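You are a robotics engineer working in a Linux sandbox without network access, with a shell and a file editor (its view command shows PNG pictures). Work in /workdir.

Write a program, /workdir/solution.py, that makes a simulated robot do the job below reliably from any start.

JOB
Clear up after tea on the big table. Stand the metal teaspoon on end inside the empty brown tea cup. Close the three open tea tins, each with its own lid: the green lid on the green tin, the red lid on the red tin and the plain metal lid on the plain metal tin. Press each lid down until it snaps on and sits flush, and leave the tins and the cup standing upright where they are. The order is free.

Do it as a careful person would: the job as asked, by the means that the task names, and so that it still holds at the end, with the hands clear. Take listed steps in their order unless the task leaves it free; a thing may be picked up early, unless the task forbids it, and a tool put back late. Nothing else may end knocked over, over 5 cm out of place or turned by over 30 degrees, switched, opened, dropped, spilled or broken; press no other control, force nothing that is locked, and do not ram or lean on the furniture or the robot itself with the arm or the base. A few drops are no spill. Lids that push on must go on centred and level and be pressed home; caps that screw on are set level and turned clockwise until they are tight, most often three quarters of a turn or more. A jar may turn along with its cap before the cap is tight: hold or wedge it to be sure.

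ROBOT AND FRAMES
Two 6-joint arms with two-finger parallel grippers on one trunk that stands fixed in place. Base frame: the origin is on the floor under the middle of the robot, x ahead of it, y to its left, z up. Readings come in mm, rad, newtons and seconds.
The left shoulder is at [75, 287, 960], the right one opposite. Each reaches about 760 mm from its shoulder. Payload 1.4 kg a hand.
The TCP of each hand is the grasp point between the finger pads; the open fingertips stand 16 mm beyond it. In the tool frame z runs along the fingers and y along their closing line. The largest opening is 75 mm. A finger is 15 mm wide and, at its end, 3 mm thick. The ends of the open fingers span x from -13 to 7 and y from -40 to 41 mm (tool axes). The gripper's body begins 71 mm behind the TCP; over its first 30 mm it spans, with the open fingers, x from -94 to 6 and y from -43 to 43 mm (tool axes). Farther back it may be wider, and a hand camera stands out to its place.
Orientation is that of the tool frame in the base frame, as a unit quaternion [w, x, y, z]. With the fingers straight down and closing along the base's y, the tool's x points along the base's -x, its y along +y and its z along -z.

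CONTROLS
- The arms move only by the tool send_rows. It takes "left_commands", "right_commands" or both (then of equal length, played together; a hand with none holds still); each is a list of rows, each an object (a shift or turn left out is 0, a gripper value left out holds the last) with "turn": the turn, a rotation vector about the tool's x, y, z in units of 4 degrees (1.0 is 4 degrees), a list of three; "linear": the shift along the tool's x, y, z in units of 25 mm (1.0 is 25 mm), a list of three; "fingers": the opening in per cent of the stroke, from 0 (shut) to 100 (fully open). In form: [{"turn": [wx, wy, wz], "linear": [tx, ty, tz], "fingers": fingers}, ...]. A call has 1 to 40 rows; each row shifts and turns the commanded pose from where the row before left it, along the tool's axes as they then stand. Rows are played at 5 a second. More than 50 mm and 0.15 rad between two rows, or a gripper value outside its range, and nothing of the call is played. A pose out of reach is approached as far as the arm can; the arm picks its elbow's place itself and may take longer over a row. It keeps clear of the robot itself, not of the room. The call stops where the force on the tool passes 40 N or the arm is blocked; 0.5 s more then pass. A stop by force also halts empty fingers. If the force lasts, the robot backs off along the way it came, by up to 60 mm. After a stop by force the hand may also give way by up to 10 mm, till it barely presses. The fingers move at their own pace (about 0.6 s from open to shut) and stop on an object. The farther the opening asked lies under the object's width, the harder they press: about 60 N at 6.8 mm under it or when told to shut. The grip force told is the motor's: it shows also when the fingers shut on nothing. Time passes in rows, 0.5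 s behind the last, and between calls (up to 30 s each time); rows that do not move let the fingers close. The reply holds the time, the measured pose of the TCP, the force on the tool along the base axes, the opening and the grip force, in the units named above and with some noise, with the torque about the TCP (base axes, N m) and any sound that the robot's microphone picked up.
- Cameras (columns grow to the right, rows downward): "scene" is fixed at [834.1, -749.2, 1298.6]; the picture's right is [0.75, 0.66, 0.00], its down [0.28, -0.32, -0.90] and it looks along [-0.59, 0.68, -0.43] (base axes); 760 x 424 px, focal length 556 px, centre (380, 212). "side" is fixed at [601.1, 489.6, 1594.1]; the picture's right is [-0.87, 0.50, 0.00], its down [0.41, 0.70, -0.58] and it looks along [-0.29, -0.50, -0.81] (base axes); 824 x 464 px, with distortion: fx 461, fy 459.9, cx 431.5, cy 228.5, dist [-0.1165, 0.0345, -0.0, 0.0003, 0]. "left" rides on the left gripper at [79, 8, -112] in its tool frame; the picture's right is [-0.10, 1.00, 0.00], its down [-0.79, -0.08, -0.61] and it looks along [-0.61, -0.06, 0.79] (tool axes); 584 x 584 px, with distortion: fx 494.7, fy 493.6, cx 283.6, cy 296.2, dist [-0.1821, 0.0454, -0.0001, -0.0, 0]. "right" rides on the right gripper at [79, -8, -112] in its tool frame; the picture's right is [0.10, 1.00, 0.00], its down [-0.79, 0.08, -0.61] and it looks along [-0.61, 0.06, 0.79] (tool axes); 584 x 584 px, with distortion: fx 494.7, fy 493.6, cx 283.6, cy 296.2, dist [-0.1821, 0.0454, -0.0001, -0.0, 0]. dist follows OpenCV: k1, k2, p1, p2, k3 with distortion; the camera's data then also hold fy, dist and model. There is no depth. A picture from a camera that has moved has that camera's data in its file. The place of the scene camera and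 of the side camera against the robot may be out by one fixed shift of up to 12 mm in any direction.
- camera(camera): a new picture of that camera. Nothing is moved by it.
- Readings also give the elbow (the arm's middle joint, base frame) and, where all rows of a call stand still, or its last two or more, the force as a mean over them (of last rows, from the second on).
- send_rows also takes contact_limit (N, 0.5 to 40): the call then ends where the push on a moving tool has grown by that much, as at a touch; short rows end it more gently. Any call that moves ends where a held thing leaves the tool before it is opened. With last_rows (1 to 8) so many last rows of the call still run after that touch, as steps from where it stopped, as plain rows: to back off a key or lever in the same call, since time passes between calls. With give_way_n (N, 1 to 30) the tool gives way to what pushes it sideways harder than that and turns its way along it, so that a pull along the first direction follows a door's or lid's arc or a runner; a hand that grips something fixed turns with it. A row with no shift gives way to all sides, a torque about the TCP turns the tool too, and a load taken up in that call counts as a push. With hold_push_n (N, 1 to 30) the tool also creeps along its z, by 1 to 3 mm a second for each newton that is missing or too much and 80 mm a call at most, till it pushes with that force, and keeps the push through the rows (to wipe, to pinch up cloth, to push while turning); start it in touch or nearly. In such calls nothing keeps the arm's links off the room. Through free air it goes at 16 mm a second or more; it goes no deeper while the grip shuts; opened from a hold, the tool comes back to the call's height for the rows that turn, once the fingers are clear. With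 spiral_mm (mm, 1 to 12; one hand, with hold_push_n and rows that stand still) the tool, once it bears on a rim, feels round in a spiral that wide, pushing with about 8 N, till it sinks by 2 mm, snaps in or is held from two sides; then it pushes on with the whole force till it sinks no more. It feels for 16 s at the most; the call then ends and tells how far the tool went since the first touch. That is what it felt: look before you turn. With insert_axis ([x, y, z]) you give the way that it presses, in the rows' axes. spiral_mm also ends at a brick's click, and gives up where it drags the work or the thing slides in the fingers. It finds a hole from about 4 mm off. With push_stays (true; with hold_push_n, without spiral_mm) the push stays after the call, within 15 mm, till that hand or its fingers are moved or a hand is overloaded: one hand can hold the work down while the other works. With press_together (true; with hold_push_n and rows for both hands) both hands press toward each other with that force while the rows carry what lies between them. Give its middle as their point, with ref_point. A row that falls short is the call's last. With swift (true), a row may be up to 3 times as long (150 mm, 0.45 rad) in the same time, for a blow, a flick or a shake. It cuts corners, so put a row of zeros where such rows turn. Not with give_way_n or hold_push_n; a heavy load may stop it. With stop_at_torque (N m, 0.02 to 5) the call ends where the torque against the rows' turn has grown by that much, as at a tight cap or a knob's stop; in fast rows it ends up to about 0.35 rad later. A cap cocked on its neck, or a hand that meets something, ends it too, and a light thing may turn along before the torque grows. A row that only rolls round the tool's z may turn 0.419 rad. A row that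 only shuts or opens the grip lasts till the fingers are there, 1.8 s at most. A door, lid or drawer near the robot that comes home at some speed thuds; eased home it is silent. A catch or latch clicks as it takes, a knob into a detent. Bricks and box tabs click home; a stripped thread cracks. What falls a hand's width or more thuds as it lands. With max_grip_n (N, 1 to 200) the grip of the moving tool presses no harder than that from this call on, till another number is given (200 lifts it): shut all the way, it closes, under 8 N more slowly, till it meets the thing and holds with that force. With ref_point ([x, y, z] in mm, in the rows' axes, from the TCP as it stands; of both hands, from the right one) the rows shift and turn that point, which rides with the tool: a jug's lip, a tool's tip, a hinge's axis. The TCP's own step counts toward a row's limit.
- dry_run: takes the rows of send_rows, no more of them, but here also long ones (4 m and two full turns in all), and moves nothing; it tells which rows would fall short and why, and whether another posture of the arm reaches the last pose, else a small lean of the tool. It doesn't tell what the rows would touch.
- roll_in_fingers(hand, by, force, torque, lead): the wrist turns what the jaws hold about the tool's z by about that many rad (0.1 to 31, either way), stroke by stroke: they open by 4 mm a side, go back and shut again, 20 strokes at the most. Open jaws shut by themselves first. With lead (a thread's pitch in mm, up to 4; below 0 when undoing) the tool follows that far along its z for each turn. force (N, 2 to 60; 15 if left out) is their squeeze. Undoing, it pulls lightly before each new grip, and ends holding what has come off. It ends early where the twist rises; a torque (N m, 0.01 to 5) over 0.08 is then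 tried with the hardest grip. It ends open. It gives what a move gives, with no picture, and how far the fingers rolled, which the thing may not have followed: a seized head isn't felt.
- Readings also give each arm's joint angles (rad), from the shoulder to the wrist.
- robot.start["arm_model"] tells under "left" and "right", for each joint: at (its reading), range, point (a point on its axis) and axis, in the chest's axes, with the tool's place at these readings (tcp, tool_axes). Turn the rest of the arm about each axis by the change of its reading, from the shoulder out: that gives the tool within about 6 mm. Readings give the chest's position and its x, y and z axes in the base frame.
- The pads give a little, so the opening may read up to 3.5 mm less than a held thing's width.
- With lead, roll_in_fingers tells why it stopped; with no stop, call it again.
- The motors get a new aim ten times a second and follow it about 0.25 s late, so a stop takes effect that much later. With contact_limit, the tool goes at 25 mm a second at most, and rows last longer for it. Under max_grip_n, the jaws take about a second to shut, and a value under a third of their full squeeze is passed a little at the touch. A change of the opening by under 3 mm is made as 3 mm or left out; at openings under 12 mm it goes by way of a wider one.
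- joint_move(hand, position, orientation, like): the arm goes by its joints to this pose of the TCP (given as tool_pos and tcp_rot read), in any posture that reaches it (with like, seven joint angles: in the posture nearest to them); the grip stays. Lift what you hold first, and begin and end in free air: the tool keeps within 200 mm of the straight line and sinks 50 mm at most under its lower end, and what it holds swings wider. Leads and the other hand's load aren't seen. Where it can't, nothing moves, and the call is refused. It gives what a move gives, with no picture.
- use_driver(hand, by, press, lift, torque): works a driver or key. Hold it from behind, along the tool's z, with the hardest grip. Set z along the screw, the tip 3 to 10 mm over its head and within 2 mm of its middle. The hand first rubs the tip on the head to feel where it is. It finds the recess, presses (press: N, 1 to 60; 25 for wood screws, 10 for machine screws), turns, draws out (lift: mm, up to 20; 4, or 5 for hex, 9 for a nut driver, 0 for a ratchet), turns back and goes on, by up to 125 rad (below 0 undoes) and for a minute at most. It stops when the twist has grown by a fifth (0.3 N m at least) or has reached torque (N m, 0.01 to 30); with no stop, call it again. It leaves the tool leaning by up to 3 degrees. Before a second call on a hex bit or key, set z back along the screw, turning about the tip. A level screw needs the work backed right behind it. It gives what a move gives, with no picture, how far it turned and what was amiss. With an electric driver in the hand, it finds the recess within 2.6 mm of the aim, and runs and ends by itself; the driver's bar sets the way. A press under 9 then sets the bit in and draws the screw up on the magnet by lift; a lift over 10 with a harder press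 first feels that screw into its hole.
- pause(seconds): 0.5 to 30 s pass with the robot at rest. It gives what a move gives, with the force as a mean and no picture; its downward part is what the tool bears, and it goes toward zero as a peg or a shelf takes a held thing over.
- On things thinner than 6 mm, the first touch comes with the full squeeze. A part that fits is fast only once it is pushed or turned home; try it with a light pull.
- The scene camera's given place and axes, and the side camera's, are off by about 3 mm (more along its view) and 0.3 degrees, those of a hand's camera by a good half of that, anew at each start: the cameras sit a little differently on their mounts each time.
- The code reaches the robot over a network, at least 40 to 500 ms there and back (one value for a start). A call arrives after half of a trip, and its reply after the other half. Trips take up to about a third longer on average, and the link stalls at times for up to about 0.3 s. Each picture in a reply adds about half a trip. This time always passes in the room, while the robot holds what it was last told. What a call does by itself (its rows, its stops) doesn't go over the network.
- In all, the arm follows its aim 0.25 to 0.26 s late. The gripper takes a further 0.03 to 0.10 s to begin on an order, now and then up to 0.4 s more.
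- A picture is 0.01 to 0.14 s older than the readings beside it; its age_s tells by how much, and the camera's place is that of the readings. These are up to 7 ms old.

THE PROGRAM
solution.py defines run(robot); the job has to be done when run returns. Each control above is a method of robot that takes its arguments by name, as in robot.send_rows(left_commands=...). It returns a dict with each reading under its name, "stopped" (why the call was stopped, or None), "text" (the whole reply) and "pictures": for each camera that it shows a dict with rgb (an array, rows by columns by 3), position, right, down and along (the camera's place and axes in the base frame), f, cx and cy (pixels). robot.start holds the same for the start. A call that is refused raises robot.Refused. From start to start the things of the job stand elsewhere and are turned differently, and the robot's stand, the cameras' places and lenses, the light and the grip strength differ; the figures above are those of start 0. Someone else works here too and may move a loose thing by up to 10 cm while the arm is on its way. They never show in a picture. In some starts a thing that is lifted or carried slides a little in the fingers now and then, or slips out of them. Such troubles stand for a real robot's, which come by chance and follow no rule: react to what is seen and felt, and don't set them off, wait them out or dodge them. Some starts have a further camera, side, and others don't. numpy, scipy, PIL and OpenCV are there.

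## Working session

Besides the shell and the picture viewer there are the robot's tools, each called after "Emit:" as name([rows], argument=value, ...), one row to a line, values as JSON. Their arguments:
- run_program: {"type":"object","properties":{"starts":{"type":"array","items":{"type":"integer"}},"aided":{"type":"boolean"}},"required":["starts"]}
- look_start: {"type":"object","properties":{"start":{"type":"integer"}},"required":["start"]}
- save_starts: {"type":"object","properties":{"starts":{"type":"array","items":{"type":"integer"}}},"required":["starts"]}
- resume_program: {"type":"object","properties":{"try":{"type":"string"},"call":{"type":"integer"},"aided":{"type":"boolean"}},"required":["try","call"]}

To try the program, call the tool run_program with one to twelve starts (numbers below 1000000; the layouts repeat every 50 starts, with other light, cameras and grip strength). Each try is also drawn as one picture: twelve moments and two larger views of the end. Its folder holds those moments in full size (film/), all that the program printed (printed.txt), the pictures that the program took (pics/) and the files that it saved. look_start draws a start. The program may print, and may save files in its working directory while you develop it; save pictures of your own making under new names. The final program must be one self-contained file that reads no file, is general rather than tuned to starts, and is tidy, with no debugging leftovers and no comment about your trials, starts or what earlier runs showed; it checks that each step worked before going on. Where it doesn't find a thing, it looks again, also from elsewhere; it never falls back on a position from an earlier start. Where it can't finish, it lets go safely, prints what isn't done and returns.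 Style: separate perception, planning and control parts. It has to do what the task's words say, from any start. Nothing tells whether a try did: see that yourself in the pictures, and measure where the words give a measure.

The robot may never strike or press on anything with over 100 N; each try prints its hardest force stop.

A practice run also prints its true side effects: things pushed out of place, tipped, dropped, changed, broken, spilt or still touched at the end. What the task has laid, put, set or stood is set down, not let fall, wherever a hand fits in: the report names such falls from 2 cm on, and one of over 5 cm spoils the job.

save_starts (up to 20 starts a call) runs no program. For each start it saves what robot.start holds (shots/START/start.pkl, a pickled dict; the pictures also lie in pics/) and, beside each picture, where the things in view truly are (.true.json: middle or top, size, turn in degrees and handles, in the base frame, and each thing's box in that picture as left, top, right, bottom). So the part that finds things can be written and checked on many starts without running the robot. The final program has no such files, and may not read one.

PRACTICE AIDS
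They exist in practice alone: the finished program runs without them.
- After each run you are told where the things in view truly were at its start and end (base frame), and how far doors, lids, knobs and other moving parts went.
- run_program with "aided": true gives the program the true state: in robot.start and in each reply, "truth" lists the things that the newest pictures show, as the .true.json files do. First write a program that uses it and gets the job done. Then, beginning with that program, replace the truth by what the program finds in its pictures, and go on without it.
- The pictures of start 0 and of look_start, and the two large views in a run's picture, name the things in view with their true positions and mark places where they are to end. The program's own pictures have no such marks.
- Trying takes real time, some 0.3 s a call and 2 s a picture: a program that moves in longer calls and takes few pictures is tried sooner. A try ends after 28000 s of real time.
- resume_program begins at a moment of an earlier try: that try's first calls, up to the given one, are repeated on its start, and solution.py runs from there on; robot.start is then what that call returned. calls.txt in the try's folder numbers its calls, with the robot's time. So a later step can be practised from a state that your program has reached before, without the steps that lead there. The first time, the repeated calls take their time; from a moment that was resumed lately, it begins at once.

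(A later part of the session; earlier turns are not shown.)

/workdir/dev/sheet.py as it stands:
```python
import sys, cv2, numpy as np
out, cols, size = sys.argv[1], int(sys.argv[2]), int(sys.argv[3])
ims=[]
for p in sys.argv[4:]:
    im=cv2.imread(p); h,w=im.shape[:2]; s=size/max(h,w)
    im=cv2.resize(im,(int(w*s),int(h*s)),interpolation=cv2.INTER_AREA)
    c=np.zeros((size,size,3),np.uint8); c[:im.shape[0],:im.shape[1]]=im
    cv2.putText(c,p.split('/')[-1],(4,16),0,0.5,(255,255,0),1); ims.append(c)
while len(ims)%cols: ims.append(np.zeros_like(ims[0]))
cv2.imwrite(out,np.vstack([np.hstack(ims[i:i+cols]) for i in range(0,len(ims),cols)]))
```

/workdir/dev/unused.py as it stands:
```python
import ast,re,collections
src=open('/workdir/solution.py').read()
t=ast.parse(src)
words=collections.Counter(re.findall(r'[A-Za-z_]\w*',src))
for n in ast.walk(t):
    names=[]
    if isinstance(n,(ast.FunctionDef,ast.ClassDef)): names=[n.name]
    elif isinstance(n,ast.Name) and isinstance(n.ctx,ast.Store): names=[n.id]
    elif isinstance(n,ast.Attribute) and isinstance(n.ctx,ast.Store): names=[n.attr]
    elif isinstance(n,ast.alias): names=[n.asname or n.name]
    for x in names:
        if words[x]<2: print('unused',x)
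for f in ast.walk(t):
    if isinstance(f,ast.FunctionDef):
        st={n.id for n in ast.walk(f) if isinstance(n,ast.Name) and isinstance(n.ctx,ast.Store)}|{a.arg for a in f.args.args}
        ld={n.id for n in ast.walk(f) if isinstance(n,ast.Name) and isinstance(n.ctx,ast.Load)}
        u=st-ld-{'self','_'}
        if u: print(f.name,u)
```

```bash
cd /workdir && sed -n 250,550p dev/src/50_job.py
```

```text
        for _ in range(20):
            ahead, aside, over = (self.mouth() - fix.pos) @ frame
            sag = (self.arm.pose.pos - self.arm.model.pose(self.arm.aim).pos)[2]
            note('  hook', np.array([ahead, aside, over, sag]))  #D
            if over < -9:
                return True
            if ahead > 7:
                break
            forward = 1.5 if over < 1 or sag > 12 else -0.5 * (ahead + self.SHORT)
            self.arm.nudge(frame @ [forward, -0.5 * aside, -1.5 if sag < 14 else 0.0])
        return False

    def put_on(self):
        """Set the lid on the tin, press it down and let go."""
        for _ in range(ATTEMPTS):
            top = self.face_tin()
            if top is None:
                self.hand.spot(self.tin)
            elif self.hook(top):
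                self.hand.press(self.hand_with(self.mouth()))
                self.hand.let_go(OPEN, 15 * UP - 40 * heading(self.yaw))
                return
            else:
                self.hand.lift()
        raise Setback(f"the {self.name} did not go onto the {self.tin}")


class PressWork(Work):
    """Presses a lid that lies on its tin home, with the fingertips from above."""

    FINGERTIP = np.array([7.0, 0.0, 16.0])

    def press(self, plan):
        self.arm.set_fingers(OPEN)
        self.hand.travel(lid_way(self.scene.places[self.name], plan.yaw, plan.pitch)[0])
        fix = self.hand.confirm(self.name)
        if fix is None:
            raise Setback(f"the {self.name} is not where it was")
        self.arm.set_fingers(36.0)
        axes = hand_axes(plan.yaw, plan.pitch)
        seat = Pose(fix.pos - axes @ self.FINGERTIP, axes)
        self.arm.move(seat.shifted(15 * UP), step=8.0)
        self.hand.come_down(seat)
        self.hand.press(seat)
        self.hand.lift()
        self.hand.let_go(OPEN, -35 * heading(plan.yaw))


class SpoonWork(Work):
    """Takes the spoon by its handle and stands it in the cup, or first makes it lie more handily."""

    SINK = 5.0

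    def __init__(self, hand, grip):
        super().__init__(hand, "spoon")
        self.grip = grip
        self.in_cup = self.earlier = None

    def still_held(self):
        return self.arm.opening > 0.5

    def reach(self, firmly):
        """Bring the fingertips down at the spoon, till they bear on it or on the table."""
        self.arm.set_fingers(self.grip.opening)
        self.hand.travel(self.grip.hand_for(self.scene.spoon).shifted(30 * UP))
        fix = find_spoon_close_by(self.hand.look(), self.scene.spoon)
        if fix is None:
            raise Setback("the spoon is not where it was")
        self.scene.spoon = Pose(np.append(fix.pos[:2], TABLE), rot_z(yaw_of(fix.axes[:, 0])))
        goal = self.grip.hand_for(self.scene.spoon)
        self.hand.come_down(goal.shifted(-self.SINK * UP), tries=2 if firmly else 0)
        if length(self.arm.pose.pos - goal.pos) > 9:
            raise Setback("the hand did not get down to the spoon")

    def pull(self, spoon):
        shift = spoon.pos - self.scene.spoon.pos
        self.reach(firmly=False)
        note('pull from', self.arm.pose.pos, self.arm.model.pose(self.arm.aim).pos - self.arm.pose.pos)  #D
        self.hand.look()  #D
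        self.arm.nudge(shift)
        note('pull to', shift, self.arm.pose.pos, self.arm.model.pose(self.arm.aim).pos - self.arm.pose.pos)  #D
        self.hand.look()  #D
        self.scene.spoon = spoon
        self.hand.lift()

    def take(self):
        self.reach(firmly=True)
        self.arm.set_fingers(0.0)
        if not self.still_held():
            raise Setback("the fingers missed the spoon")
        self.hand.shape, self.hand.held = SPOON, self.grip.held()
        self.hand.lift()
        note('spoon grip', self.arm.opening)  #D
        self.hand.look()  #D

    def give_up(self):
        self.hand.planner.failed_grips.append(self.grip)
        super().give_up()

    def put_back(self):
        self.lay(self.scene.spoon)

    def carry(self, spoon, over):
        """Bring the spoon that far over a pose, no higher than the things on the way need."""
        goal = self.grip.hand_for(spoon).shifted(over * UP)
        way = self.hand.planner.low_way(self.grip, self.arm.pose, goal, spoon.pos)
        note('carry low', way and way[1].pos - goal.pos)  #D
        if way:
            self.arm.move(*way, goal)
        else:
            self.hand.travel(goal)

    def lay(self, spoon):
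        self.carry(spoon, 25.0)
        self.hand.come_down(self.grip.hand_for(spoon))
        self.scene.spoon = spoon
        self.hand.let_go(self.grip.opening, 30 * UP)

    def find_cup(self):
        """See where the cup stands, and choose the pose that the spoon is to have in it."""
        self.hand.spot("cup")
        self.earlier = self.arm.look_from_afar()
        merit, yaw, lean = self.hand.planner.into_cup(self.grip)
        note('into cup', merit, yaw / DEG, lean / DEG)  #D
        if merit < POOR:
            raise Setback("the cup cannot be reached with the spoon")
        self.in_cup = spoon_in_cup(self.scene.places["cup"], yaw, lean)

    def cup_has_gone(self):
        return cup_has_gone(self.earlier, self.arm.look_from_afar(), self.scene.places["cup"])

    def lower_into_cup(self):
        """Bring the spoon upright over the cup and lower it; whether the cup was still there."""
        goal = self.grip.hand_for(self.in_cup)
        self.carry(self.in_cup, CUP_ENTRY)
        self.arm.settle(goal.shifted(CUP_ENTRY * UP), within=2.0)
        self.hand.look()  #D
        if self.cup_has_gone():
            return False
        self.arm.move(goal.shifted(12 * UP), step=8.0)
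        self.hand.come_down(goal)
        self.hand.look()  #D
        note('in cup', self.arm.pose.pos - goal.pos, self.arm.opening)  #D
        if not self.still_held() or length(self.arm.pose.pos - goal.pos) > 15:
            raise Setback("the spoon did not go into the cup")
        return True

    def stand(self):
        way = self.hand.planner.toward_cup(self.grip, self.arm.pose, self.in_cup)
        note('swing', way and way[1].pos - self.arm.pose.pos)  #D
        self.arm.move(*way)
        for _ in range(ATTEMPTS):
            if self.lower_into_cup():
                break
            self.find_cup()
        else:
            raise Setback("the cup is not where it was")
        self.scene.forget("spoon")
        self.hand.let_go(self.grip.opening + 18, -45 * self.arm.pose.axes[:, 2] + 15 * UP)
        if not self.hand.sees_spoon_in_cup(1):
            raise Setback("the spoon is not seen in the cup")


class Job:
    def __init__(self, robot):
        arms = [Arm(robot, side) for side in ("left", "right")]
        self.scene = Scene([arm.model for arm in arms])
        self.hands = {arm.side: Hand(arm, self.scene) for arm in arms}
        self.planners = [hand.planner for hand in self.hands.values()]
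        self.left_to_do = [f"{colour} tin" for colour in COLOURS] + ["spoon"]
        self.snapped = set()

    def use(self, side):
        """The hand of that side, with the other one out of its way."""
        for hand in self.hands.values():
            if hand.arm.side != side:
                hand.park()
        return self.hands[side]

    def survey(self, turn):
        views = []
        for side in self.hands:
            hand = self.use(side)
            hand.arm.set_fingers(OPEN)
            own = hand.sweep(turn)
            centre_camera(hand.arm.model, own)
            views += own
        self.scene.take_in(views)
        note('survey', {k: v[:2].round() for k, v in self.scene.places.items()}, self.scene.place_of('spoon'))  #D

    def search(self, *names):
        """Survey the table, from ever other sides, till the named things are found."""
        for turn in (0.0, 0.5, -0.4, None):
            missing = [name for name in names if self.scene.place_of(name) is None]
            if missing and turn is None:
                raise Setback("not found: " + ", ".join(missing))
            if missing:
                self.survey(turn)

    def fresh_plan(self, name, make_plan):
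        """The plan for a thing, made after the hand that is to carry it out has seen it from above.

        The first look may pass the thing on to the other hand; after the second, it stays with the hand that looked.
        """
        plan = make_plan(self.planners)
        for may_pass in (True, False):
            if plan.merit < POOR:
                break
            hand = self.use(plan.side)
            hand.spot(name)
            plan = make_plan(self.planners if may_pass else [hand.planner])
            if plan.side == hand.arm.side and plan.merit >= POOR:
                note('plan', name, plan.side, plan.merit, (plan.yaw/DEG, plan.pitch/DEG) if name!='spoon' else (plan.grip, plan.lay_at and (plan.lay_at.pos, yaw_of(plan.lay_at.axes[:,0])/DEG)))  #D
                return plan
        raise Setback(f"no way to get at the {name}")

    def close(self, tin):
        lid = tin.replace("tin", "lid")
        if lid in self.scene.shapes:
            self.search(lid, tin)
            plan = self.fresh_plan(lid, lambda takers: max(planner.plan_lid(lid, tin) for planner in takers))
            hand = self.use(plan.side)
            snaps = hand.arm.snaps
            with LidWork(hand, lid, tin, plan) as work:
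                work.take()
                work.put_on()
            self.scene.put_together(lid, tin)
        else:
            self.search(tin)
            plan = self.fresh_plan(tin, lambda takers: max(planner.plan_press(tin) for planner in takers))
            hand = self.use(plan.side)
            snaps = hand.arm.snaps
            with PressWork(hand, tin) as work:
                work.press(plan)
        if hand.arm.snaps > snaps:
            self.snapped.add(tin)
        fix = hand.confirm(tin)
        note('closed', tin in self.snapped, fix and (fix.pos, fix.score))  #D
        if fix is None:
            hand.spot(tin)
        if tin not in self.snapped:
            raise Setback(f"the {lid} has not snapped on")
        self.left_to_do.remove(tin)

    def stand_spoon(self):
        """Take the spoon a step toward the cup. One that is nowhere on the table may have slipped into the cup."""
        self.search("cup")
        try:
            self.search("spoon")
        except Setback:
            if not self.use("left" if self.scene.places["cup"][1] > 0 else "right").sees_spoon_in_cup(2):
                raise
            self.left_to_do.remove("spoon")
            return
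        plan = self.fresh_plan("spoon", lambda takers: plan_spoon(takers, self.planners, self.scene))
        with SpoonWork(self.use(plan.side), plan.grip) as work:
            if isinstance(plan.grip, SpoonPull):
                work.pull(plan.lay_at)
            elif plan.lay_at:
                work.take()
                work.lay(plan.lay_at)
            else:
                work.find_cup()
                work.take()
                work.stand()
                self.left_to_do.remove("spoon")

    def ease(self, name):
        """How easy a part of the job is as things stand. The spoon comes last, when the lids are out of its way."""
        lid = name.replace("tin", "lid")
        if {lid, name} <= set(self.scene.places):
            return max(planner.plan_lid(lid, name).merit for planner in self.planners)
        return -np.inf

    def do(self):
        for hand in self.hands.values():
            hand.arm.anchor()
        with suppress(Setback):
            self.search("spoon", *self.scene.shapes)
        self.scene.square_up()
        note('table', yaw_of(self.scene.table_axes[:, 0]) / DEG)  #D
        for _ in range(ROUNDS):
            this_round = list(self.left_to_do)
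            while this_round and not any(hand.held for hand in self.hands.values()):
                name = max(this_round, key=self.ease)
                this_round.remove(name)
                try:
                    if name == "spoon":
                        self.stand_spoon()
                    else:
                        self.close(name)
                except Setback as setback:
                    print(f"{name}: {setback}")
        for hand in self.hands.values():
            with suppress(Setback):
                hand.park()
        print("not done: " + ", ".join(self.left_to_do) if self.left_to_do else "all done")


def run(robot):
    Job(robot).do()
```

```bash
cd /workdir && cp solution.py dev/final_v30.py && grep -n '#D\|note(\|pickle\|open(' solution.py; awk 'length>120' solution.py | wc -l; python dev/unused.py; ls runs | tail -8
```

```text
0
unused __enter__
unused __exit__
outline {'toward'}
__exit__ {'trace', 'setback'}
047_start36
047_start41
048_start13
048_start36
048_start40
049_start440
050_start440
051_start440
```

Emit:
run_program(starts=[504,540,503,511,529,530,548,522,534,547])

```text
start 504: the program ran to its end; ended at 271 s after 147 calls; force stops 0; side effects: none; picture: runs/052_start504/film.png
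truly, at the start (base frame, mm): tea caddy middle [534.0, -262.0, 794.0], turned -162.0 degrees; tea caddy middle [518.0, 164.0, 794.0], turned -4.0 degrees; tea tin middle [537.0, -131.0, 805.0], turned -157.0 degrees; teaspoon middle [486.0, -49.0, 747.0], turned -6.0 degrees; brown tea cup middle [526.0, 316.0, 779.0], turned -161.0 degrees; tea caddy lid middle [400.0, 140.0, 754.0], turned 90.0 degrees; tea tin lid middle [390.0, -120.0, 754.0], turned 90.0 degrees; tea caddy lid middle [400.0, -240.0, 754.0], turned 90.0 degrees
truly, at the end (base frame, mm): tea caddy middle [529.0, -261.0, 794.0], turned -162.0 degrees; tea caddy middle [511.0, 166.0, 794.0], turned -10.0 degrees; tea tin middle [537.0, -132.0, 805.0], turned -157.0 degrees; teaspoon middle [528.0, 291.0, 809.0], turned 103.0 degrees; brown tea cup middle [526.0, 316.0, 779.0], turned -161.0 degrees; tea caddy lid middle [529.0, -261.0, 839.0], turned 87.0 degrees; tea caddy lid middle [511.0, 166.0, 839.0], turned 92.0 degrees; takoyaki griddle switch middle [611.0, -340.0, 770.0], turned to -0.0 degrees (shut 0.0, open 20.0); tea tin lid middle [537.0, -132.0, 861.0], turned 80.0 degrees; pickle press screw middle [680.0, 571.0, 980.0], turned to 0.0 degrees (shut 0.0, open 2160.0); kitchen timer middle [450.0, 835.0, 915.0], turned -180.0 degrees
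truly, parts that move: coffee mill crank turns from 0 (shut) to 360 (open) degrees: -0 at the start, -0 to -0 on the way, -0 at the end; coffee mill drawer slides from 0 (shut) to 70 (open) mm: -0 at the start, -0 to -0 on the way, -0 at the end; pickle press screw turns from 0 (shut) to 2160 (open) degrees: 0 at the start, 0 to 0 on the way, 0 at the end; pickle press spindle slides from 0 (shut) to 121 (open) mm: 0 at the start, 0 to 0 on the way, 0 at the end; pickle press plate slides from 0 (shut) to 25 (open) mm: -0 at the start, -0 to -0 on the way, -0 at the end; kitchen timer start key slides from 0 (shut) to 3 (open) mm: -0 at the start, -0 to -0 on the way, -0 at the end; takoyaki griddle switch turns from 0 (shut) to 20 (open) degrees: -0 at the start, -0 to -0 on the way, -0 at the end; toaster browning dial turns from 0 (shut) to 250 (open) degrees: 100 at the start, 100 to 100 on the way, 100 at the end
all done

start 540: the program ran to its end; ended at 341 s after 172 calls; force stops 0; side effects: none; picture: runs/052_start540/film.png
truly, at the start (base frame, mm): tea caddy middle [466.0, -318.0, 794.0], turned -139.0 degrees; tea caddy middle [460.0, 35.0, 794.0], turned 86.0 degrees; tea tin middle [454.0, -156.0, 805.0], turned 94.0 degrees; teaspoon middle [389.0, -64.0, 747.0], turned -166.0 degrees; brown tea cup middle [424.0, 212.0, 779.0], turned 111.0 degrees; tea caddy lid middle [350.0, 90.0, 754.0], turned 90.0 degrees; tea tin lid middle [340.0, -170.0, 754.0], turned 90.0 degrees; tea caddy lid middle [350.0, -290.0, 754.0], turned 90.0 degrees; coffee mill crank middle [640.0, 203.0, 907.0], turned to -0.0 degrees (shut 0.0, open 360.0); takoyaki griddle switch middle [561.0, -390.0, 770.0], turned to -0.0 degrees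 (shut 0.0, open 20.0); sesame mortar middle [630.0, 40.0, 772.0], turned 90.0 degrees; green tea cup middle [600.0, -110.0, 779.0], turned 90.0 degrees
truly, at the end (base frame, mm): tea caddy middle [463.0, -316.0, 794.0], turned -144.0 degrees; tea caddy middle [454.0, 39.0, 794.0], turned 82.0 degrees; tea tin middle [451.0, -158.0, 805.0], turned 95.0 degrees; teaspoon middle [423.0, 188.0, 809.0], turned 86.0 degrees; brown tea cup middle [424.0, 212.0, 779.0], turned 111.0 degrees; tea caddy lid middle [463.0, -316.0, 839.0], turned 124.0 degrees; tea tin lid middle [451.0, -158.0, 861.0], turned 86.0 degrees; kitchen timer middle [400.0, 785.0, 915.0], turned -180.0 degrees; pickle press screw middle [630.0, 521.0, 980.0], turned to 0.0 degrees (shut 0.0, open 2160.0); takoyaki griddle switch middle [561.0, -390.0, 770.0], turned to -0.0 degrees (shut 0.0, open 20.0); kitchen timer start key middle [366.0, 809.0, 930.0], slid to -0.0 (shut 0.0, open 3.0); pickle press spindle middle [630.0, 530.0, 947.0], slid to 0.0 (shut 0.0, open 121.0); kitchen timer seconds key middle [400.0, 809.0, 930.0], slid to -0.0 (shut 0.0, open 3.0); pickle press plate middle [630.0, 530.0, 875.0], slid to -0.0 (shut 0.0, open 25.0); kitchen timer minute key middle [434.0, 809.0, 930.0], slid to -0.0 (shut 0.0, open 3.0); pickle press middle [630.0, 530.0, 848.0], turned -90.0 degrees
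truly, parts that move: coffee mill crank turns from 0 (shut) to 360 (open) degrees: -0 at the start, -0 to -0 on the way, -0 at the end; takoyaki griddle switch turns from 0 (shut) to 20 (open) degrees: -0 at the start, -0 to -0 on the way, -0 at the end; pickle press screw turns from 0 (shut) to 2160 (open) degrees: 0 at the start, 0 to 0 on the way, 0 at the end; pickle press spindle slides from 0 (shut) to 121 (open) mm: 0 at the start, 0 to 0 on the way, 0 at the end; coffee mill drawer slides from 0 (shut) to 70 (open) mm: -0 at the start, -0 to -0 on the way, -0 at the end; pickle press plate slides from 0 (shut) to 25 (open) mm: -0 at the start, -0 to -0 on the way, -0 at the end; kitchen timer start key slides from 0 (shut) to 3 (open) mm: -0 at the start, -0 to -0 on the way, -0 at the end; kitchen timer seconds key slides from 0 (shut) to 3 (open) mm: -0 at the start, -0 to -0 on the way, -0 at the end
all done

start 503: the program ran to its end; ended at 369 s after 173 calls; force stops 0; side effects: none; picture: runs/052_start503/film.png
truly, at the start (base frame, mm): tea caddy middle [521.0, -322.0, 794.0], turned -70.0 degrees; tea caddy middle [511.0, 82.0, 794.0], turned -81.0 degrees; tea tin middle [497.0, -134.0, 805.0], turned -75.0 degrees; teaspoon middle [429.0, -31.0, 747.0], turned 178.0 degrees; brown tea cup middle [397.0, 216.0, 779.0], turned -139.0 degrees; tea caddy lid middle [400.0, 90.0, 754.0], turned 90.0 degrees; tea tin lid middle [390.0, -170.0, 754.0], turned 90.0 degrees; tea caddy lid middle [400.0, -290.0, 754.0], turned 90.0 degrees
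truly, at the end (base frame, mm): tea caddy middle [518.0, -320.0, 794.0], turned -75.0 degrees; tea caddy middle [506.0, 84.0, 794.0], turned -83.0 degrees; tea tin middle [496.0, -134.0, 805.0], turned -74.0 degrees; teaspoon middle [403.0, 242.0, 811.0], turned -105.0 degrees; brown tea cup middle [397.0, 216.0, 779.0], turned -139.0 degrees; tea caddy lid middle [518.0, -320.0, 839.0], turned 83.0 degrees; kitchen timer middle [450.0, 785.0, 915.0], turned -180.0 degrees; kitchen timer start key middle [416.0, 809.0, 930.0], slid to -0.0 (shut 0.0, open 3.0); kitchen timer seconds key middle [450.0, 809.0, 930.0], slid to -0.0 (shut 0.0, open 3.0); tea tin lid middle [496.0, -134.0, 861.0], turned 89.0 degrees; takoyaki griddle switch middle [611.0, -390.0, 770.0], turned to -0.0 degrees (shut 0.0, open 20.0); pickle press screw middle [680.0, 521.0, 980.0], turned to 0.0 degrees (shut 0.0, open 2160.0); kitchen timer minute key middle [484.0, 809.0, 930.0], slid to -0.0 (shut 0.0, open 3.0); pickle press spindle middle [680.0, 530.0, 947.0], slid to 0.0 (shut 0.0, open 121.0); pickle press plate middle [680.0, 530.0, 875.0], slid to -0.0 (shut 0.0, open 25.0)
truly, parts that move: takoyaki griddle switch turns from 0 (shut) to 20 (open) degrees: -0 at the start, -0 to -0 on the way, -0 at the end; coffee mill crank turns from 0 (shut) to 360 (open) degrees: -0 at the start, -0 to -0 on the way, -0 at the end; coffee mill drawer slides from 0 (shut) to 70 (open) mm: -0 at the start, -0 to -0 on the way, -0 at the end; pickle press screw turns from 0 (shut) to 2160 (open) degrees: 0 at the start, 0 to 0 on the way, 0 at the end; pickle press spindle slides from 0 (shut) to 121 (open) mm: 0 at the start, 0 to 0 on the way, 0 at the end; pickle press plate slides from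 0 (shut) to 25 (open) mm: -0 at the start, -0 to -0 on the way, -0 at the end; kitchen timer start key slides from 0 (shut) to 3 (open) mm: -0 at the start, -0 to -0 on the way, -0 at the end; kitchen timer seconds key slides from 0 (shut) to 3 (open) mm: -0 at the start, -0 to -0 on the way, -0 at the end
all done

start 511: the program ran to its end; ended at 330 s after 167 calls; force stops 0; side effects: none; picture: runs/052_start511/film.png
truly, at the start (base frame, mm): tea caddy middle [574.0, -349.0, 794.0], turned -127.0 degrees; tea caddy middle [579.0, 68.0, 794.0], turned -9.0 degrees; tea tin middle [557.0, -116.0, 805.0], turned -11.0 degrees; teaspoon middle [468.0, -30.0, 747.0], turned 179.0 degrees; brown tea cup middle [556.0, 189.0, 779.0], turned 86.0 degrees; tea caddy lid middle [450.0, 90.0, 754.0], turned 90.0 degrees; tea tin lid middle [440.0, -170.0, 754.0], turned 90.0 degrees; tea caddy lid middle [450.0, -290.0, 754.0], turned 90.0 degrees
truly, at the end (base frame, mm): tea caddy middle [569.0, -348.0, 794.0], turned -128.0 degrees; tea caddy middle [575.0, 71.0, 794.0], turned -15.0 degrees; tea tin middle [554.0, -116.0, 805.0], turned -12.0 degrees; teaspoon middle [556.0, 169.0, 805.0], turned 105.0 degrees; brown tea cup middle [556.0, 189.0, 779.0], turned 86.0 degrees; tea caddy lid middle [569.0, -348.0, 839.0], turned 81.0 degrees; kitchen timer start key middle [466.0, 809.0, 930.0], slid to -0.0 (shut 0.0, open 3.0); kitchen timer middle [500.0, 785.0, 915.0], turned -180.0 degrees; kitchen timer seconds key middle [500.0, 809.0, 930.0], slid to -0.0 (shut 0.0, open 3.0)
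truly, parts that move: coffee mill crank turns from 0 (shut) to 360 (open) degrees: -0 at the start, -0 to -0 on the way, -0 at the end; coffee mill drawer slides from 0 (shut) to 70 (open) mm: -0 at the start, -0 to -0 on the way, -0 at the end; pickle press screw turns from 0 (shut) to 2160 (open) degrees: 0 at the start, 0 to 0 on the way, 0 at the end; pickle press spindle slides from 0 (shut) to 121 (open) mm: 0 at the start, 0 to 0 on the way, 0 at the end; pickle press plate slides from 0 (shut) to 25 (open) mm: -0 at the start, -0 to -0 on the way, -0 at the end; kitchen timer start key slides from 0 (shut) to 3 (open) mm: -0 at the start, -0 to -0 on the way, -0 at the end; kitchen timer seconds key slides from 0 (shut) to 3 (open) mm: -0 at the start, -0 to -0 on the way, -0 at the end; takoyaki griddle switch turns from 0 (shut) to 20 (open) degrees: -0 at the start, -0 to -0 on the way, -0 at the end
spoon: the spoon is not where it was
all done

start 529: the program ran to its end; ended at 327 s after 174 calls; force stops 0; side effects: none; picture: runs/052_start529/film.png
truly, at the start (base frame, mm): tea caddy middle [536.0, -314.0, 794.0], turned -9.0 degrees; tea caddy middle [531.0, 75.0, 794.0], turned -64.0 degrees; tea tin middle [503.0, -128.0, 805.0], turned -52.0 degrees; teaspoon middle [439.0, -18.0, 747.0], turned -164.0 degrees; brown tea cup middle [457.0, 223.0, 779.0], turned -138.0 degrees; tea caddy lid middle [400.0, 90.0, 754.0], turned 90.0 degrees; tea caddy lid middle [400.0, -290.0, 754.0], turned 90.0 degrees; tea tin lid middle [390.0, -170.0, 754.0], turned 90.0 degrees
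truly, at the end (base frame, mm): tea caddy middle [532.0, -316.0, 794.0], turned -19.0 degrees; tea caddy middle [527.0, 78.0, 794.0], turned -71.0 degrees; tea tin middle [499.0, -130.0, 805.0], turned -52.0 degrees; teaspoon middle [462.0, 201.0, 808.0], turned 77.0 degrees; brown tea cup middle [457.0, 223.0, 779.0], turned -138.0 degrees; tea caddy lid middle [532.0, -316.0, 839.0], turned 87.0 degrees; kitchen timer middle [450.0, 785.0, 915.0], turned -180.0 degrees; kitchen timer start key middle [416.0, 809.0, 930.0], slid to -0.0 (shut 0.0, open 3.0); tea tin lid middle [499.0, -130.0, 861.0], turned 90.0 degrees; takoyaki griddle switch middle [611.0, -390.0, 770.0], turned to -0.0 degrees (shut 0.0, open 20.0); kitchen timer seconds key middle [450.0, 809.0, 930.0], slid to -0.0 (shut 0.0, open 3.0); pickle press screw middle [680.0, 521.0, 980.0], turned to 0.0 degrees (shut 0.0, open 2160.0); kitchen timer minute key middle [484.0, 809.0, 930.0], slid to -0.0 (shut 0.0, open 3.0); pickle press spindle middle [680.0, 530.0, 947.0], slid to 0.0 (shut 0.0, open 121.0)
truly, parts that move: takoyaki griddle switch turns from 0 (shut) to 20 (open) degrees: -0 at the start, -0 to -0 on the way, -0 at the end; coffee mill crank turns from 0 (shut) to 360 (open) degrees: -0 at the start, -0 to -0 on the way, -0 at the end; coffee mill drawer slides from 0 (shut) to 70 (open) mm: -0 at the start, -0 to -0 on the way, -0 at the end; pickle press screw turns from 0 (shut) to 2160 (open) degrees: 0 at the start, 0 to 0 on the way, 0 at the end; pickle press spindle slides from 0 (shut) to 121 (open) mm: 0 at the start, 0 to 0 on the way, 0 at the end; pickle press plate slides from 0 (shut) to 25 (open) mm: -0 at the start, -0 to -0 on the way, -0 at the end; kitchen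 timer start key slides from 0 (shut) to 3 (open) mm: -0 at the start, -0 to -0 on the way, -0 at the end; kitchen timer seconds key slides from 0 (shut) to 3 (open) mm: -0 at the start, -0 to -0 on the way, -0 at the end
all done

start 530: the program ran to its end; ended at 326 s after 184 calls; force stops 0; side effects: none; picture: runs/052_start530/film.png
truly, at the start (base frame, mm): tea caddy middle [505.0, -189.0, 794.0], turned -131.0 degrees; tea caddy middle [529.0, 180.0, 794.0], turned 89.0 degrees; tea tin middle [475.0, -12.0, 805.0], turned 179.0 degrees; teaspoon middle [446.0, 102.0, 747.0], turned 175.0 degrees; brown tea cup middle [570.0, 402.0, 779.0], turned 46.0 degrees; tea caddy lid middle [400.0, 190.0, 754.0], turned 90.0 degrees; tea tin lid middle [390.0, -70.0, 754.0], turned 90.0 degrees; tea caddy lid middle [400.0, -190.0, 754.0], turned 90.0 degrees; coffee mill crank middle [690.0, 303.0, 907.0], turned to -0.0 degrees (shut 0.0, open 360.0); portable gas stove cartridge lever middle [606.0, -633.0, 785.0], slid to 0.0 (shut 0.0, open 30.0); takoyaki griddle switch middle [611.0, -290.0, 770.0], turned to -0.0 degrees (shut 0.0, open 20.0)
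truly, at the end (base frame, mm): tea caddy middle [498.0, -190.0, 794.0], turned -126.0 degrees; tea caddy middle [522.0, 181.0, 794.0], turned 84.0 degrees; tea tin middle [471.0, -16.0, 805.0], turned 175.0 degrees; teaspoon middle [580.0, 384.0, 809.0], turned 141.0 degrees; brown tea cup middle [570.0, 402.0, 779.0], turned 46.0 degrees; tea caddy lid middle [498.0, -190.0, 839.0], turned 94.0 degrees; tea caddy lid middle [522.0, 181.0, 839.0], turned 98.0 degrees; portable gas stove cartridge lever middle [606.0, -633.0, 785.0], slid to 0.0 (shut 0.0, open 30.0); takoyaki griddle switch middle [611.0, -290.0, 770.0], turned to -0.0 degrees (shut 0.0, open 20.0)
truly, parts that move: coffee mill crank turns from 0 (shut) to 360 (open) degrees: -0 at the start, -0 to -0 on the way, -0 at the end; portable gas stove cartridge lever slides from 0 (shut) to 30 (open) mm: 0 at the start, 0 to 0 on the way, 0 at the end; takoyaki griddle switch turns from 0 (shut) to 20 (open) degrees: -0 at the start, -0 to -0 on the way, -0 at the end; coffee mill drawer slides from 0 (shut) to 70 (open) mm: -0 at the start, -0 to -0 on the way, -0 at the end; pickle press screw turns from 0 (shut) to 2160 (open) degrees: 0 at the start, 0 to 0 on the way, 0 at the end; pickle press spindle slides from 0 (shut) to 121 (open) mm: 0 at the start, 0 to 0 on the way, 0 at the end; portable gas stove gas pointer turns from 0 (shut) to 60 (open) degrees: -0 at the start, -0 to -0 on the way, -0 at the end; toaster browning dial turns from 0 (shut) to 250 (open) degrees: 100 at the start, 100 to 100 on the way, 100 at the end
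all done

start 548: the program ran to its end; ended at 307 s after 146 calls; force stops 0; side effects: none; picture: runs/052_start548/film.png
truly, at the start (base frame, mm): tea caddy middle [537.0, -345.0, 794.0], turned -76.0 degrees; tea caddy middle [510.0, 50.0, 794.0], turned 54.0 degrees; tea tin middle [530.0, -88.0, 805.0], turned -8.0 degrees; teaspoon middle [396.0, -58.0, 747.0], turned 17.0 degrees; brown tea cup middle [424.0, 190.0, 779.0], turned 38.0 degrees; tea caddy lid middle [400.0, 90.0, 754.0], turned 90.0 degrees; tea caddy lid middle [400.0, -290.0, 754.0], turned 90.0 degrees; tea tin lid middle [390.0, -170.0, 754.0], turned 90.0 degrees
truly, at the end (base frame, mm): tea caddy middle [532.0, -343.0, 794.0], turned -81.0 degrees; tea caddy middle [510.0, 46.0, 794.0], turned 58.0 degrees; tea tin middle [528.0, -89.0, 805.0], turned -8.0 degrees; teaspoon middle [429.0, 214.0, 809.0], turned -106.0 degrees; brown tea cup middle [424.0, 190.0, 779.0], turned 38.0 degrees; tea caddy lid middle [532.0, -343.0, 839.0], turned 81.0 degrees; kitchen timer middle [450.0, 785.0, 915.0], turned -180.0 degrees; kitchen timer start key middle [416.0, 809.0, 930.0], slid to -0.0 (shut 0.0, open 3.0); kitchen timer seconds key middle [450.0, 809.0, 930.0], slid to -0.0 (shut 0.0, open 3.0); takoyaki griddle switch middle [611.0, -390.0, 770.0], turned to -0.0 degrees (shut 0.0, open 20.0); kitchen timer minute key middle [484.0, 809.0, 930.0], slid to -0.0 (shut 0.0, open 3.0); pickle press screw middle [680.0, 521.0, 980.0], turned to 0.0 degrees (shut 0.0, open 2160.0); pickle press spindle middle [680.0, 530.0, 947.0], slid to 0.0 (shut 0.0, open 121.0); pickle press plate middle [680.0, 530.0, 875.0], slid to -0.0 (shut 0.0, open 25.0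)
truly, parts that move: takoyaki griddle switch turns from 0 (shut) to 20 (open) degrees: -0 at the start, -0 to -0 on the way, -0 at the end; coffee mill crank turns from 0 (shut) to 360 (open) degrees: -0 at the start, -0 to -0 on the way, -0 at the end; coffee mill drawer slides from 0 (shut) to 70 (open) mm: -0 at the start, -0 to -0 on the way, -0 at the end; pickle press screw turns from 0 (shut) to 2160 (open) degrees: 0 at the start, 0 to 0 on the way, 0 at the end; pickle press spindle slides from 0 (shut) to 121 (open) mm: 0 at the start, 0 to 0 on the way, 0 at the end; pickle press plate slides from 0 (shut) to 25 (open) mm: -0 at the start, -0 to -0 on the way, -0 at the end; kitchen timer start key slides from 0 (shut) to 3 (open) mm: -0 at the start, -0 to -0 on the way, -0 at the end; kitchen timer seconds key slides from 0 (shut) to 3 (open) mm: -0 at the start, -0 to -0 on the way, -0 at the end
all done

start 522: the program ran to its end; ended at 360 s after 167 calls; force stops 0; side effects: none; picture: runs/052_start522/film.png
truly, at the start (base frame, mm): tea caddy middle [497.0, -267.0, 794.0], turned -65.0 degrees; tea caddy middle [443.0, 114.0, 794.0], turned 172.0 degrees; tea tin middle [456.0, -33.0, 805.0], turned 123.0 degrees; teaspoon middle [333.0, 18.0, 747.0], turned 119.0 degrees; brown tea cup middle [477.0, 270.0, 779.0], turned 45.0 degrees; tea caddy lid middle [350.0, 140.0, 754.0], turned 90.0 degrees; tea tin lid middle [340.0, -120.0, 754.0], turned 90.0 degrees; tea caddy lid middle [350.0, -240.0, 754.0], turned 90.0 degrees; takoyaki griddle switch middle [561.0, -340.0, 770.0], turned to 0.0 degrees (shut 0.0, open 20.0); coffee mill crank middle [640.0, 253.0, 907.0], turned to -0.0 degrees (shut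 0.0, open 360.0); portable gas stove cartridge lever middle [556.0, -683.0, 785.0], slid to 0.0 (shut 0.0, open 30.0); sesame mortar middle [630.0, 90.0, 772.0], turned 90.0 degrees; green tea cup middle [600.0, -60.0, 779.0], turned 90.0 degrees
truly, at the end (base frame, mm): tea caddy middle [495.0, -269.0, 794.0], turned -61.0 degrees; tea caddy middle [437.0, 118.0, 794.0], turned 165.0 degrees; tea tin middle [455.0, -34.0, 805.0], turned 124.0 degrees; teaspoon middle [475.0, 246.0, 809.0], turned 88.0 degrees; brown tea cup middle [477.0, 270.0, 779.0], turned 45.0 degrees; tea caddy lid middle [495.0, -269.0, 839.0], turned 58.0 degrees; pickle press screw middle [630.0, 571.0, 980.0], turned to 0.0 degrees (shut 0.0, open 2160.0); takoyaki griddle switch middle [561.0, -340.0, 770.0], turned to 0.0 degrees (shut 0.0, open 20.0); pickle press spindle middle [630.0, 580.0, 947.0], slid to 0.0 (shut 0.0, open 121.0); tea caddy lid middle [437.0, 118.0, 839.0], turned 102.0 degrees; pickle press plate middle [630.0, 580.0, 875.0], slid to -0.0 (shut 0.0, open 25.0); portable gas stove gas pointer middle [568.0, -636.0, 765.0], turned to -0.0 degrees (shut 0.0, open 60.0); portable gas stove cartridge lever middle [556.0, -683.0, 785.0], slid to 0.0 (shut 0.0, open 30.0); coffee mill crank middle [640.0, 253.0, 907.0], turned to -0.0 degrees (shut 0.0, open 360.0); pickle press middle [630.0, 580.0, 848.0], turned -90.0 degrees
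truly, parts that move: takoyaki griddle switch turns from 0 (shut) to 20 (open) degrees: 0 at the start, 0 to 0 on the way, 0 at the end; coffee mill crank turns from 0 (shut) to 360 (open) degrees: -0 at the start, -0 to -0 on the way, -0 at the end; portable gas stove cartridge lever slides from 0 (shut) to 30 (open) mm: 0 at the start, 0 to 0 on the way, 0 at the end; coffee mill drawer slides from 0 (shut) to 70 (open) mm: -0 at the start, -0 to -0 on the way, -0 at the end; pickle press screw turns from 0 (shut) to 2160 (open) degrees: 0 at the start, 0 to 0 on the way, 0 at the end; pickle press spindle slides from 0 (shut) to 121 (open) mm: 0 at the start, 0 to 0 on the way, 0 at the end; pickle press plate slides from 0 (shut) to 25 (open) mm: -0 at the start, -0 to -0 on the way, -0 at the end; kitchen timer start key slides from 0 (shut) to 3 (open) mm: -0 at the start, -0 to -0 on the way, -0 at the end
all done

start 534: the program ran to its end; ended at 334 s after 183 calls; force stops 0; side effects: none; picture: runs/052_start534/film.png
truly, at the start (base frame, mm): tea caddy middle [575.0, -273.0, 794.0], turned -140.0 degrees; tea caddy middle [580.0, 45.0, 794.0], turned -141.0 degrees; tea tin middle [548.0, -147.0, 805.0], turned 7.0 degrees; teaspoon middle [440.0, -47.0, 747.0], turned 152.0 degrees; brown tea cup middle [438.0, 217.0, 779.0], turned 124.0 degrees; tea caddy lid middle [450.0, 90.0, 754.0], turned 90.0 degrees; tea tin lid middle [440.0, -170.0, 754.0], turned 90.0 degrees; tea caddy lid middle [450.0, -290.0, 754.0], turned 90.0 degrees
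truly, at the end (base frame, mm): tea caddy middle [572.0, -273.0, 794.0], turned -134.0 degrees; tea caddy middle [574.0, 48.0, 794.0], turned -151.0 degrees; tea tin middle [544.0, -149.0, 805.0], turned 6.0 degrees; teaspoon middle [445.0, 241.0, 810.0], turned -103.0 degrees; brown tea cup middle [438.0, 217.0, 779.0], turned 124.0 degrees; tea caddy lid middle [572.0, -273.0, 839.0], turned 91.0 degrees; kitchen timer middle [500.0, 785.0, 915.0], turned -180.0 degrees; tea tin lid middle [544.0, -149.0, 861.0], turned 89.0 degrees
truly, parts that move: coffee mill crank turns from 0 (shut) to 360 (open) degrees: -0 at the start, -0 to -0 on the way, -0 at the end; coffee mill drawer slides from 0 (shut) to 70 (open) mm: -0 at the start, -0 to -0 on the way, -0 at the end; pickle press screw turns from 0 (shut) to 2160 (open) degrees: 0 at the start, 0 to 0 on the way, 0 at the end; pickle press spindle slides from 0 (shut) to 121 (open) mm: 0 at the start, 0 to 0 on the way, 0 at the end; pickle press plate slides from 0 (shut) to 25 (open) mm: -0 at the start, -0 to -0 on the way, -0 at the end; takoyaki griddle switch turns from 0 (shut) to 20 (open) degrees: -0 at the start, -0 to -0 on the way, -0 at the end; toaster browning dial turns from 0 (shut) to 250 (open) degrees: 100 at the start, 100 to 100 on the way, 100 at the end
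all done

start 547: the program ran to its end; ended at 351 s after 186 calls; force stops 0; side effects: none; picture: runs/052_start547/film.png
truly, at the start (base frame, mm): tea caddy middle [550.0, -285.0, 794.0], turned 101.0 degrees; tea caddy middle [539.0, 142.0, 794.0], turned 86.0 degrees; tea tin middle [568.0, -98.0, 805.0], turned -179.0 degrees; teaspoon middle [429.0, -34.0, 747.0], turned 120.0 degrees; brown tea cup middle [434.0, 229.0, 779.0], turned -50.0 degrees; tea caddy lid middle [450.0, 90.0, 754.0], turned 90.0 degrees; tea tin lid middle [440.0, -170.0, 754.0], turned 90.0 degrees; tea caddy lid middle [450.0, -290.0, 754.0], turned 90.0 degrees
truly, at the end (base frame, mm): tea caddy middle [546.0, -285.0, 794.0], turned 102.0 degrees; tea caddy middle [531.0, 145.0, 794.0], turned 78.0 degrees; tea tin middle [566.0, -99.0, 805.0], turned -178.0 degrees; teaspoon middle [440.0, 254.0, 811.0], turned -108.0 degrees; brown tea cup middle [434.0, 229.0, 779.0], turned -50.0 degrees; tea caddy lid middle [546.0, -285.0, 839.0], turned 86.0 degrees; kitchen timer start key middle [466.0, 809.0, 930.0], slid to -0.0 (shut 0.0, open 3.0); kitchen timer middle [500.0, 785.0, 915.0], turned -180.0 degrees; tea caddy lid middle [531.0, 145.0, 839.0], turned 41.0 degrees; kitchen timer seconds key middle [500.0, 809.0, 930.0], slid to -0.0 (shut 0.0, open 3.0)
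truly, parts that move: coffee mill crank turns from 0 (shut) to 360 (open) degrees: -0 at the start, -0 to -0 on the way, -0 at the end; coffee mill drawer slides from 0 (shut) to 70 (open) mm: -0 at the start, -0 to -0 on the way, -0 at the end; pickle press screw turns from 0 (shut) to 2160 (open) degrees: 0 at the start, 0 to 0 on the way, 0 at the end; pickle press spindle slides from 0 (shut) to 121 (open) mm: 0 at the start, 0 to 0 on the way, 0 at the end; pickle press plate slides from 0 (shut) to 25 (open) mm: -0 at the start, -0 to -0 on the way, -0 at the end; kitchen timer start key slides from 0 (shut) to 3 (open) mm: -0 at the start, -0 to -0 on the way, -0 at the end; kitchen timer seconds key slides from 0 (shut) to 3 (open) mm: -0 at the start, -0 to -0 on the way, -0 at the end; takoyaki griddle switch turns from 0 (shut) to 20 (open) degrees: 0 at the start, 0 to 0 on the way, 0 at the end
spoon: the spoon is not where it was
all done
```

```bash
cd /workdir && cat dev/ends.py && python dev/ends.py /tmp/e1.png runs/052_start504 runs/052_start540 runs/052_start503 runs/052_start511 runs/052_start529 && python dev/ends.py /tmp/e2.png runs/052_start530 runs/052_start548 runs/052_start522 runs/052_start534 runs/052_start547; for d in runs/052_start*; do echo $d $(grep -c -i snap $d/calls.txt) ; done; ls runs/052_start548; head -5 runs/052_start548/calls.txt
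```

```text
import sys,glob,cv2,numpy as np
out=sys.argv[1]; runs=sys.argv[2:]
ims=[]
for r in runs:
    f=sorted(glob.glob(r+'/film/*.png'))[-1]
    im=cv2.imread(f); im=cv2.resize(im,(640,357),interpolation=cv2.INTER_AREA)
    cv2.putText(im,r.split('start')[-1],(5,25),0,0.9,(0,255,255),2); ims.append(im)
while len(ims)%2: ims.append(ims[0]*0)
cv2.imwrite(out,np.vstack([np.hstack(ims[i:i+2]) for i in range(0,len(ims),2)]))
runs/052_start503 0
runs/052_start504 0
runs/052_start511 0
runs/052_start522 0
runs/052_start529 0
runs/052_start530 0
runs/052_start534 0
runs/052_start540 0
runs/052_start547 0
runs/052_start548 0
calls.txt
film
film.png
pics
printed.txt
solution.py
1 1.0 s joint_move
2 2.0 s joint_move
3 4.0 s send_rows
4 5.2 s send_rows
5 8.2 s send_rows
```

View /tmp/e1.png

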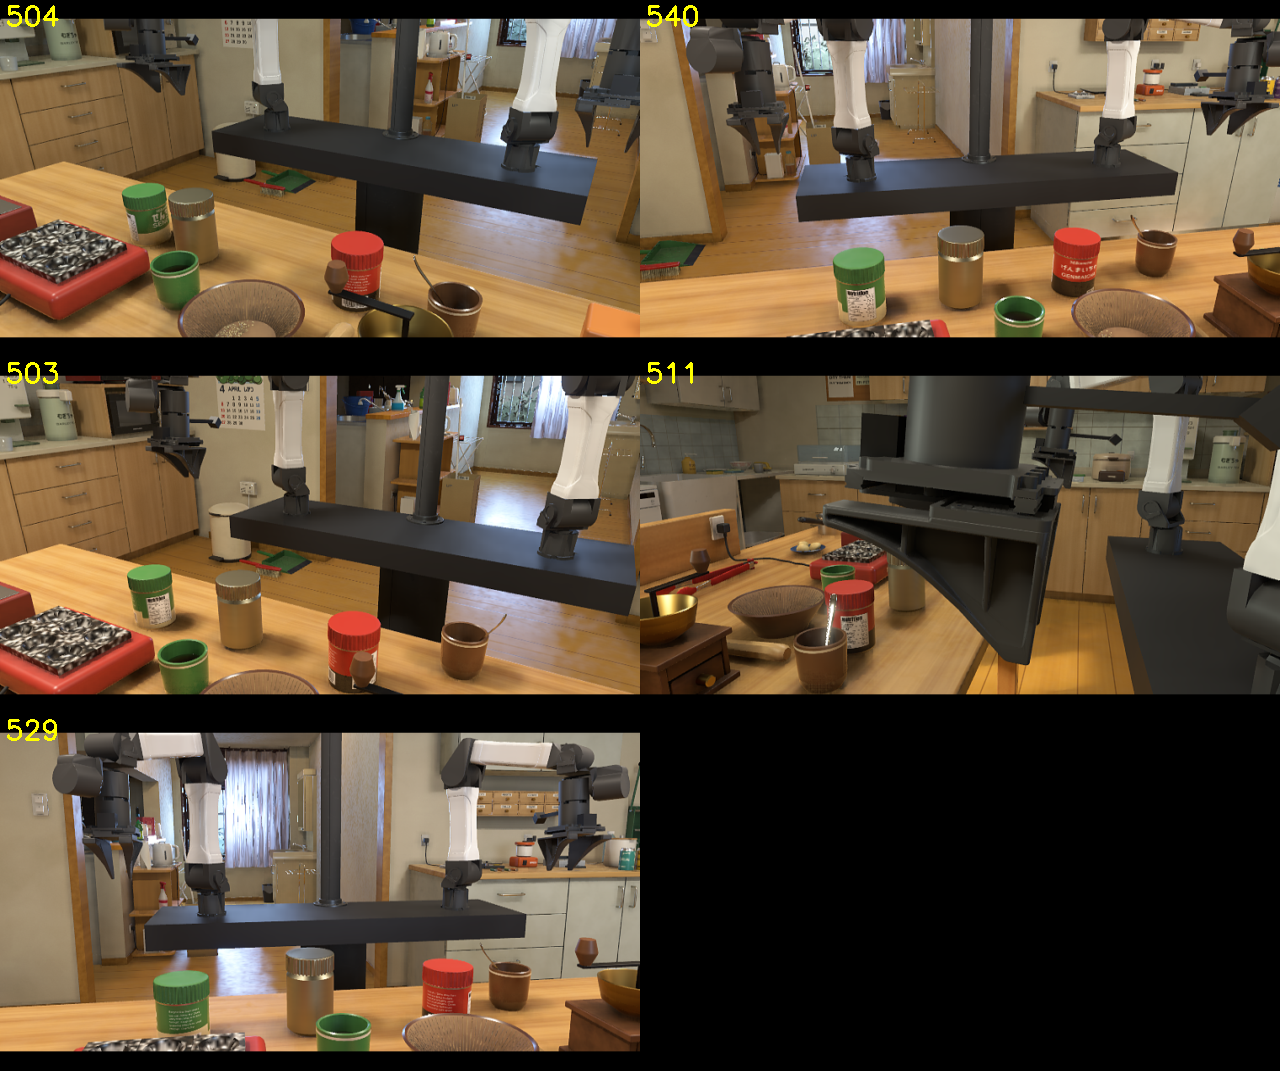

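View /tmp/e2.png

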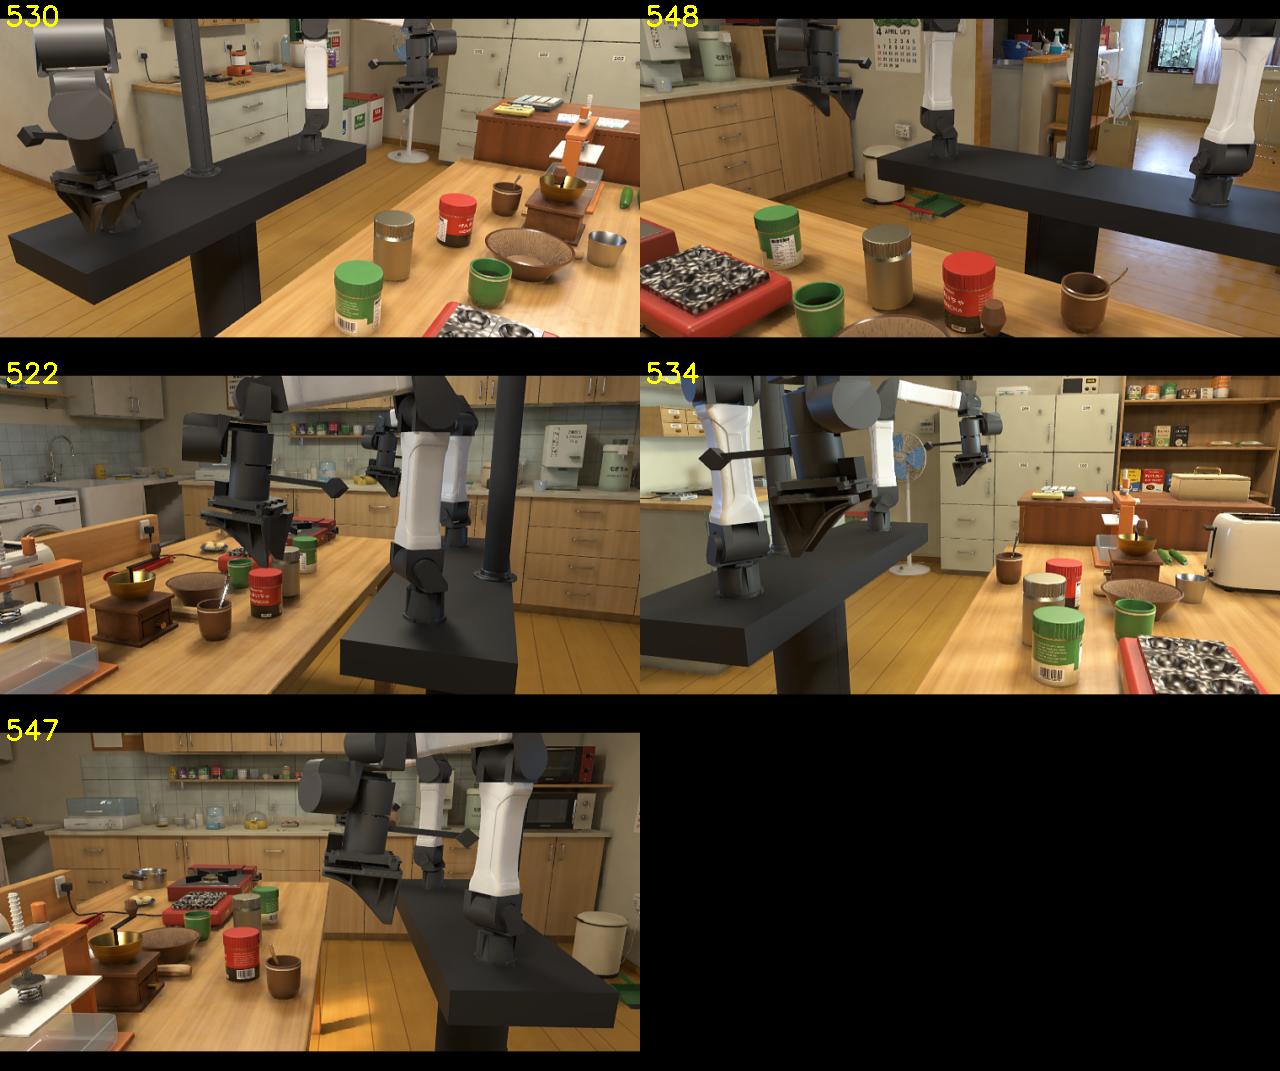

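```bash
cd /workdir && ls runs/052_start511/pics/*.png | tail -22; python dev/sheet.py /tmp/s1.png 4 330 $(ls runs/052_start511/pics/*.png | tail -12)
```

```text
runs/052_start511/pics/070_right.png
runs/052_start511/pics/074_right.png
runs/052_start511/pics/078_right.png
runs/052_start511/pics/083_right.png
runs/052_start511/pics/085_right.png
runs/052_start511/pics/103_right.png
runs/052_start511/pics/107_left.png
runs/052_start511/pics/111_left.png
runs/052_start511/pics/116_left.png
runs/052_start511/pics/121_left.png
runs/052_start511/pics/125_left.png
runs/052_start511/pics/145_left.png
runs/052_start511/pics/149_right.png
runs/052_start511/pics/153_right.png
runs/052_start511/pics/159_right.png
runs/052_start511/pics/163_right.png
runs/052_start511/pics/178_left.png
runs/052_start511/pics/180_left.png
runs/052_start511/pics/181_scene.png
runs/052_start511/pics/184_left.png
runs/052_start511/pics/193_scene.png
runs/052_start511/pics/198_left.png
```

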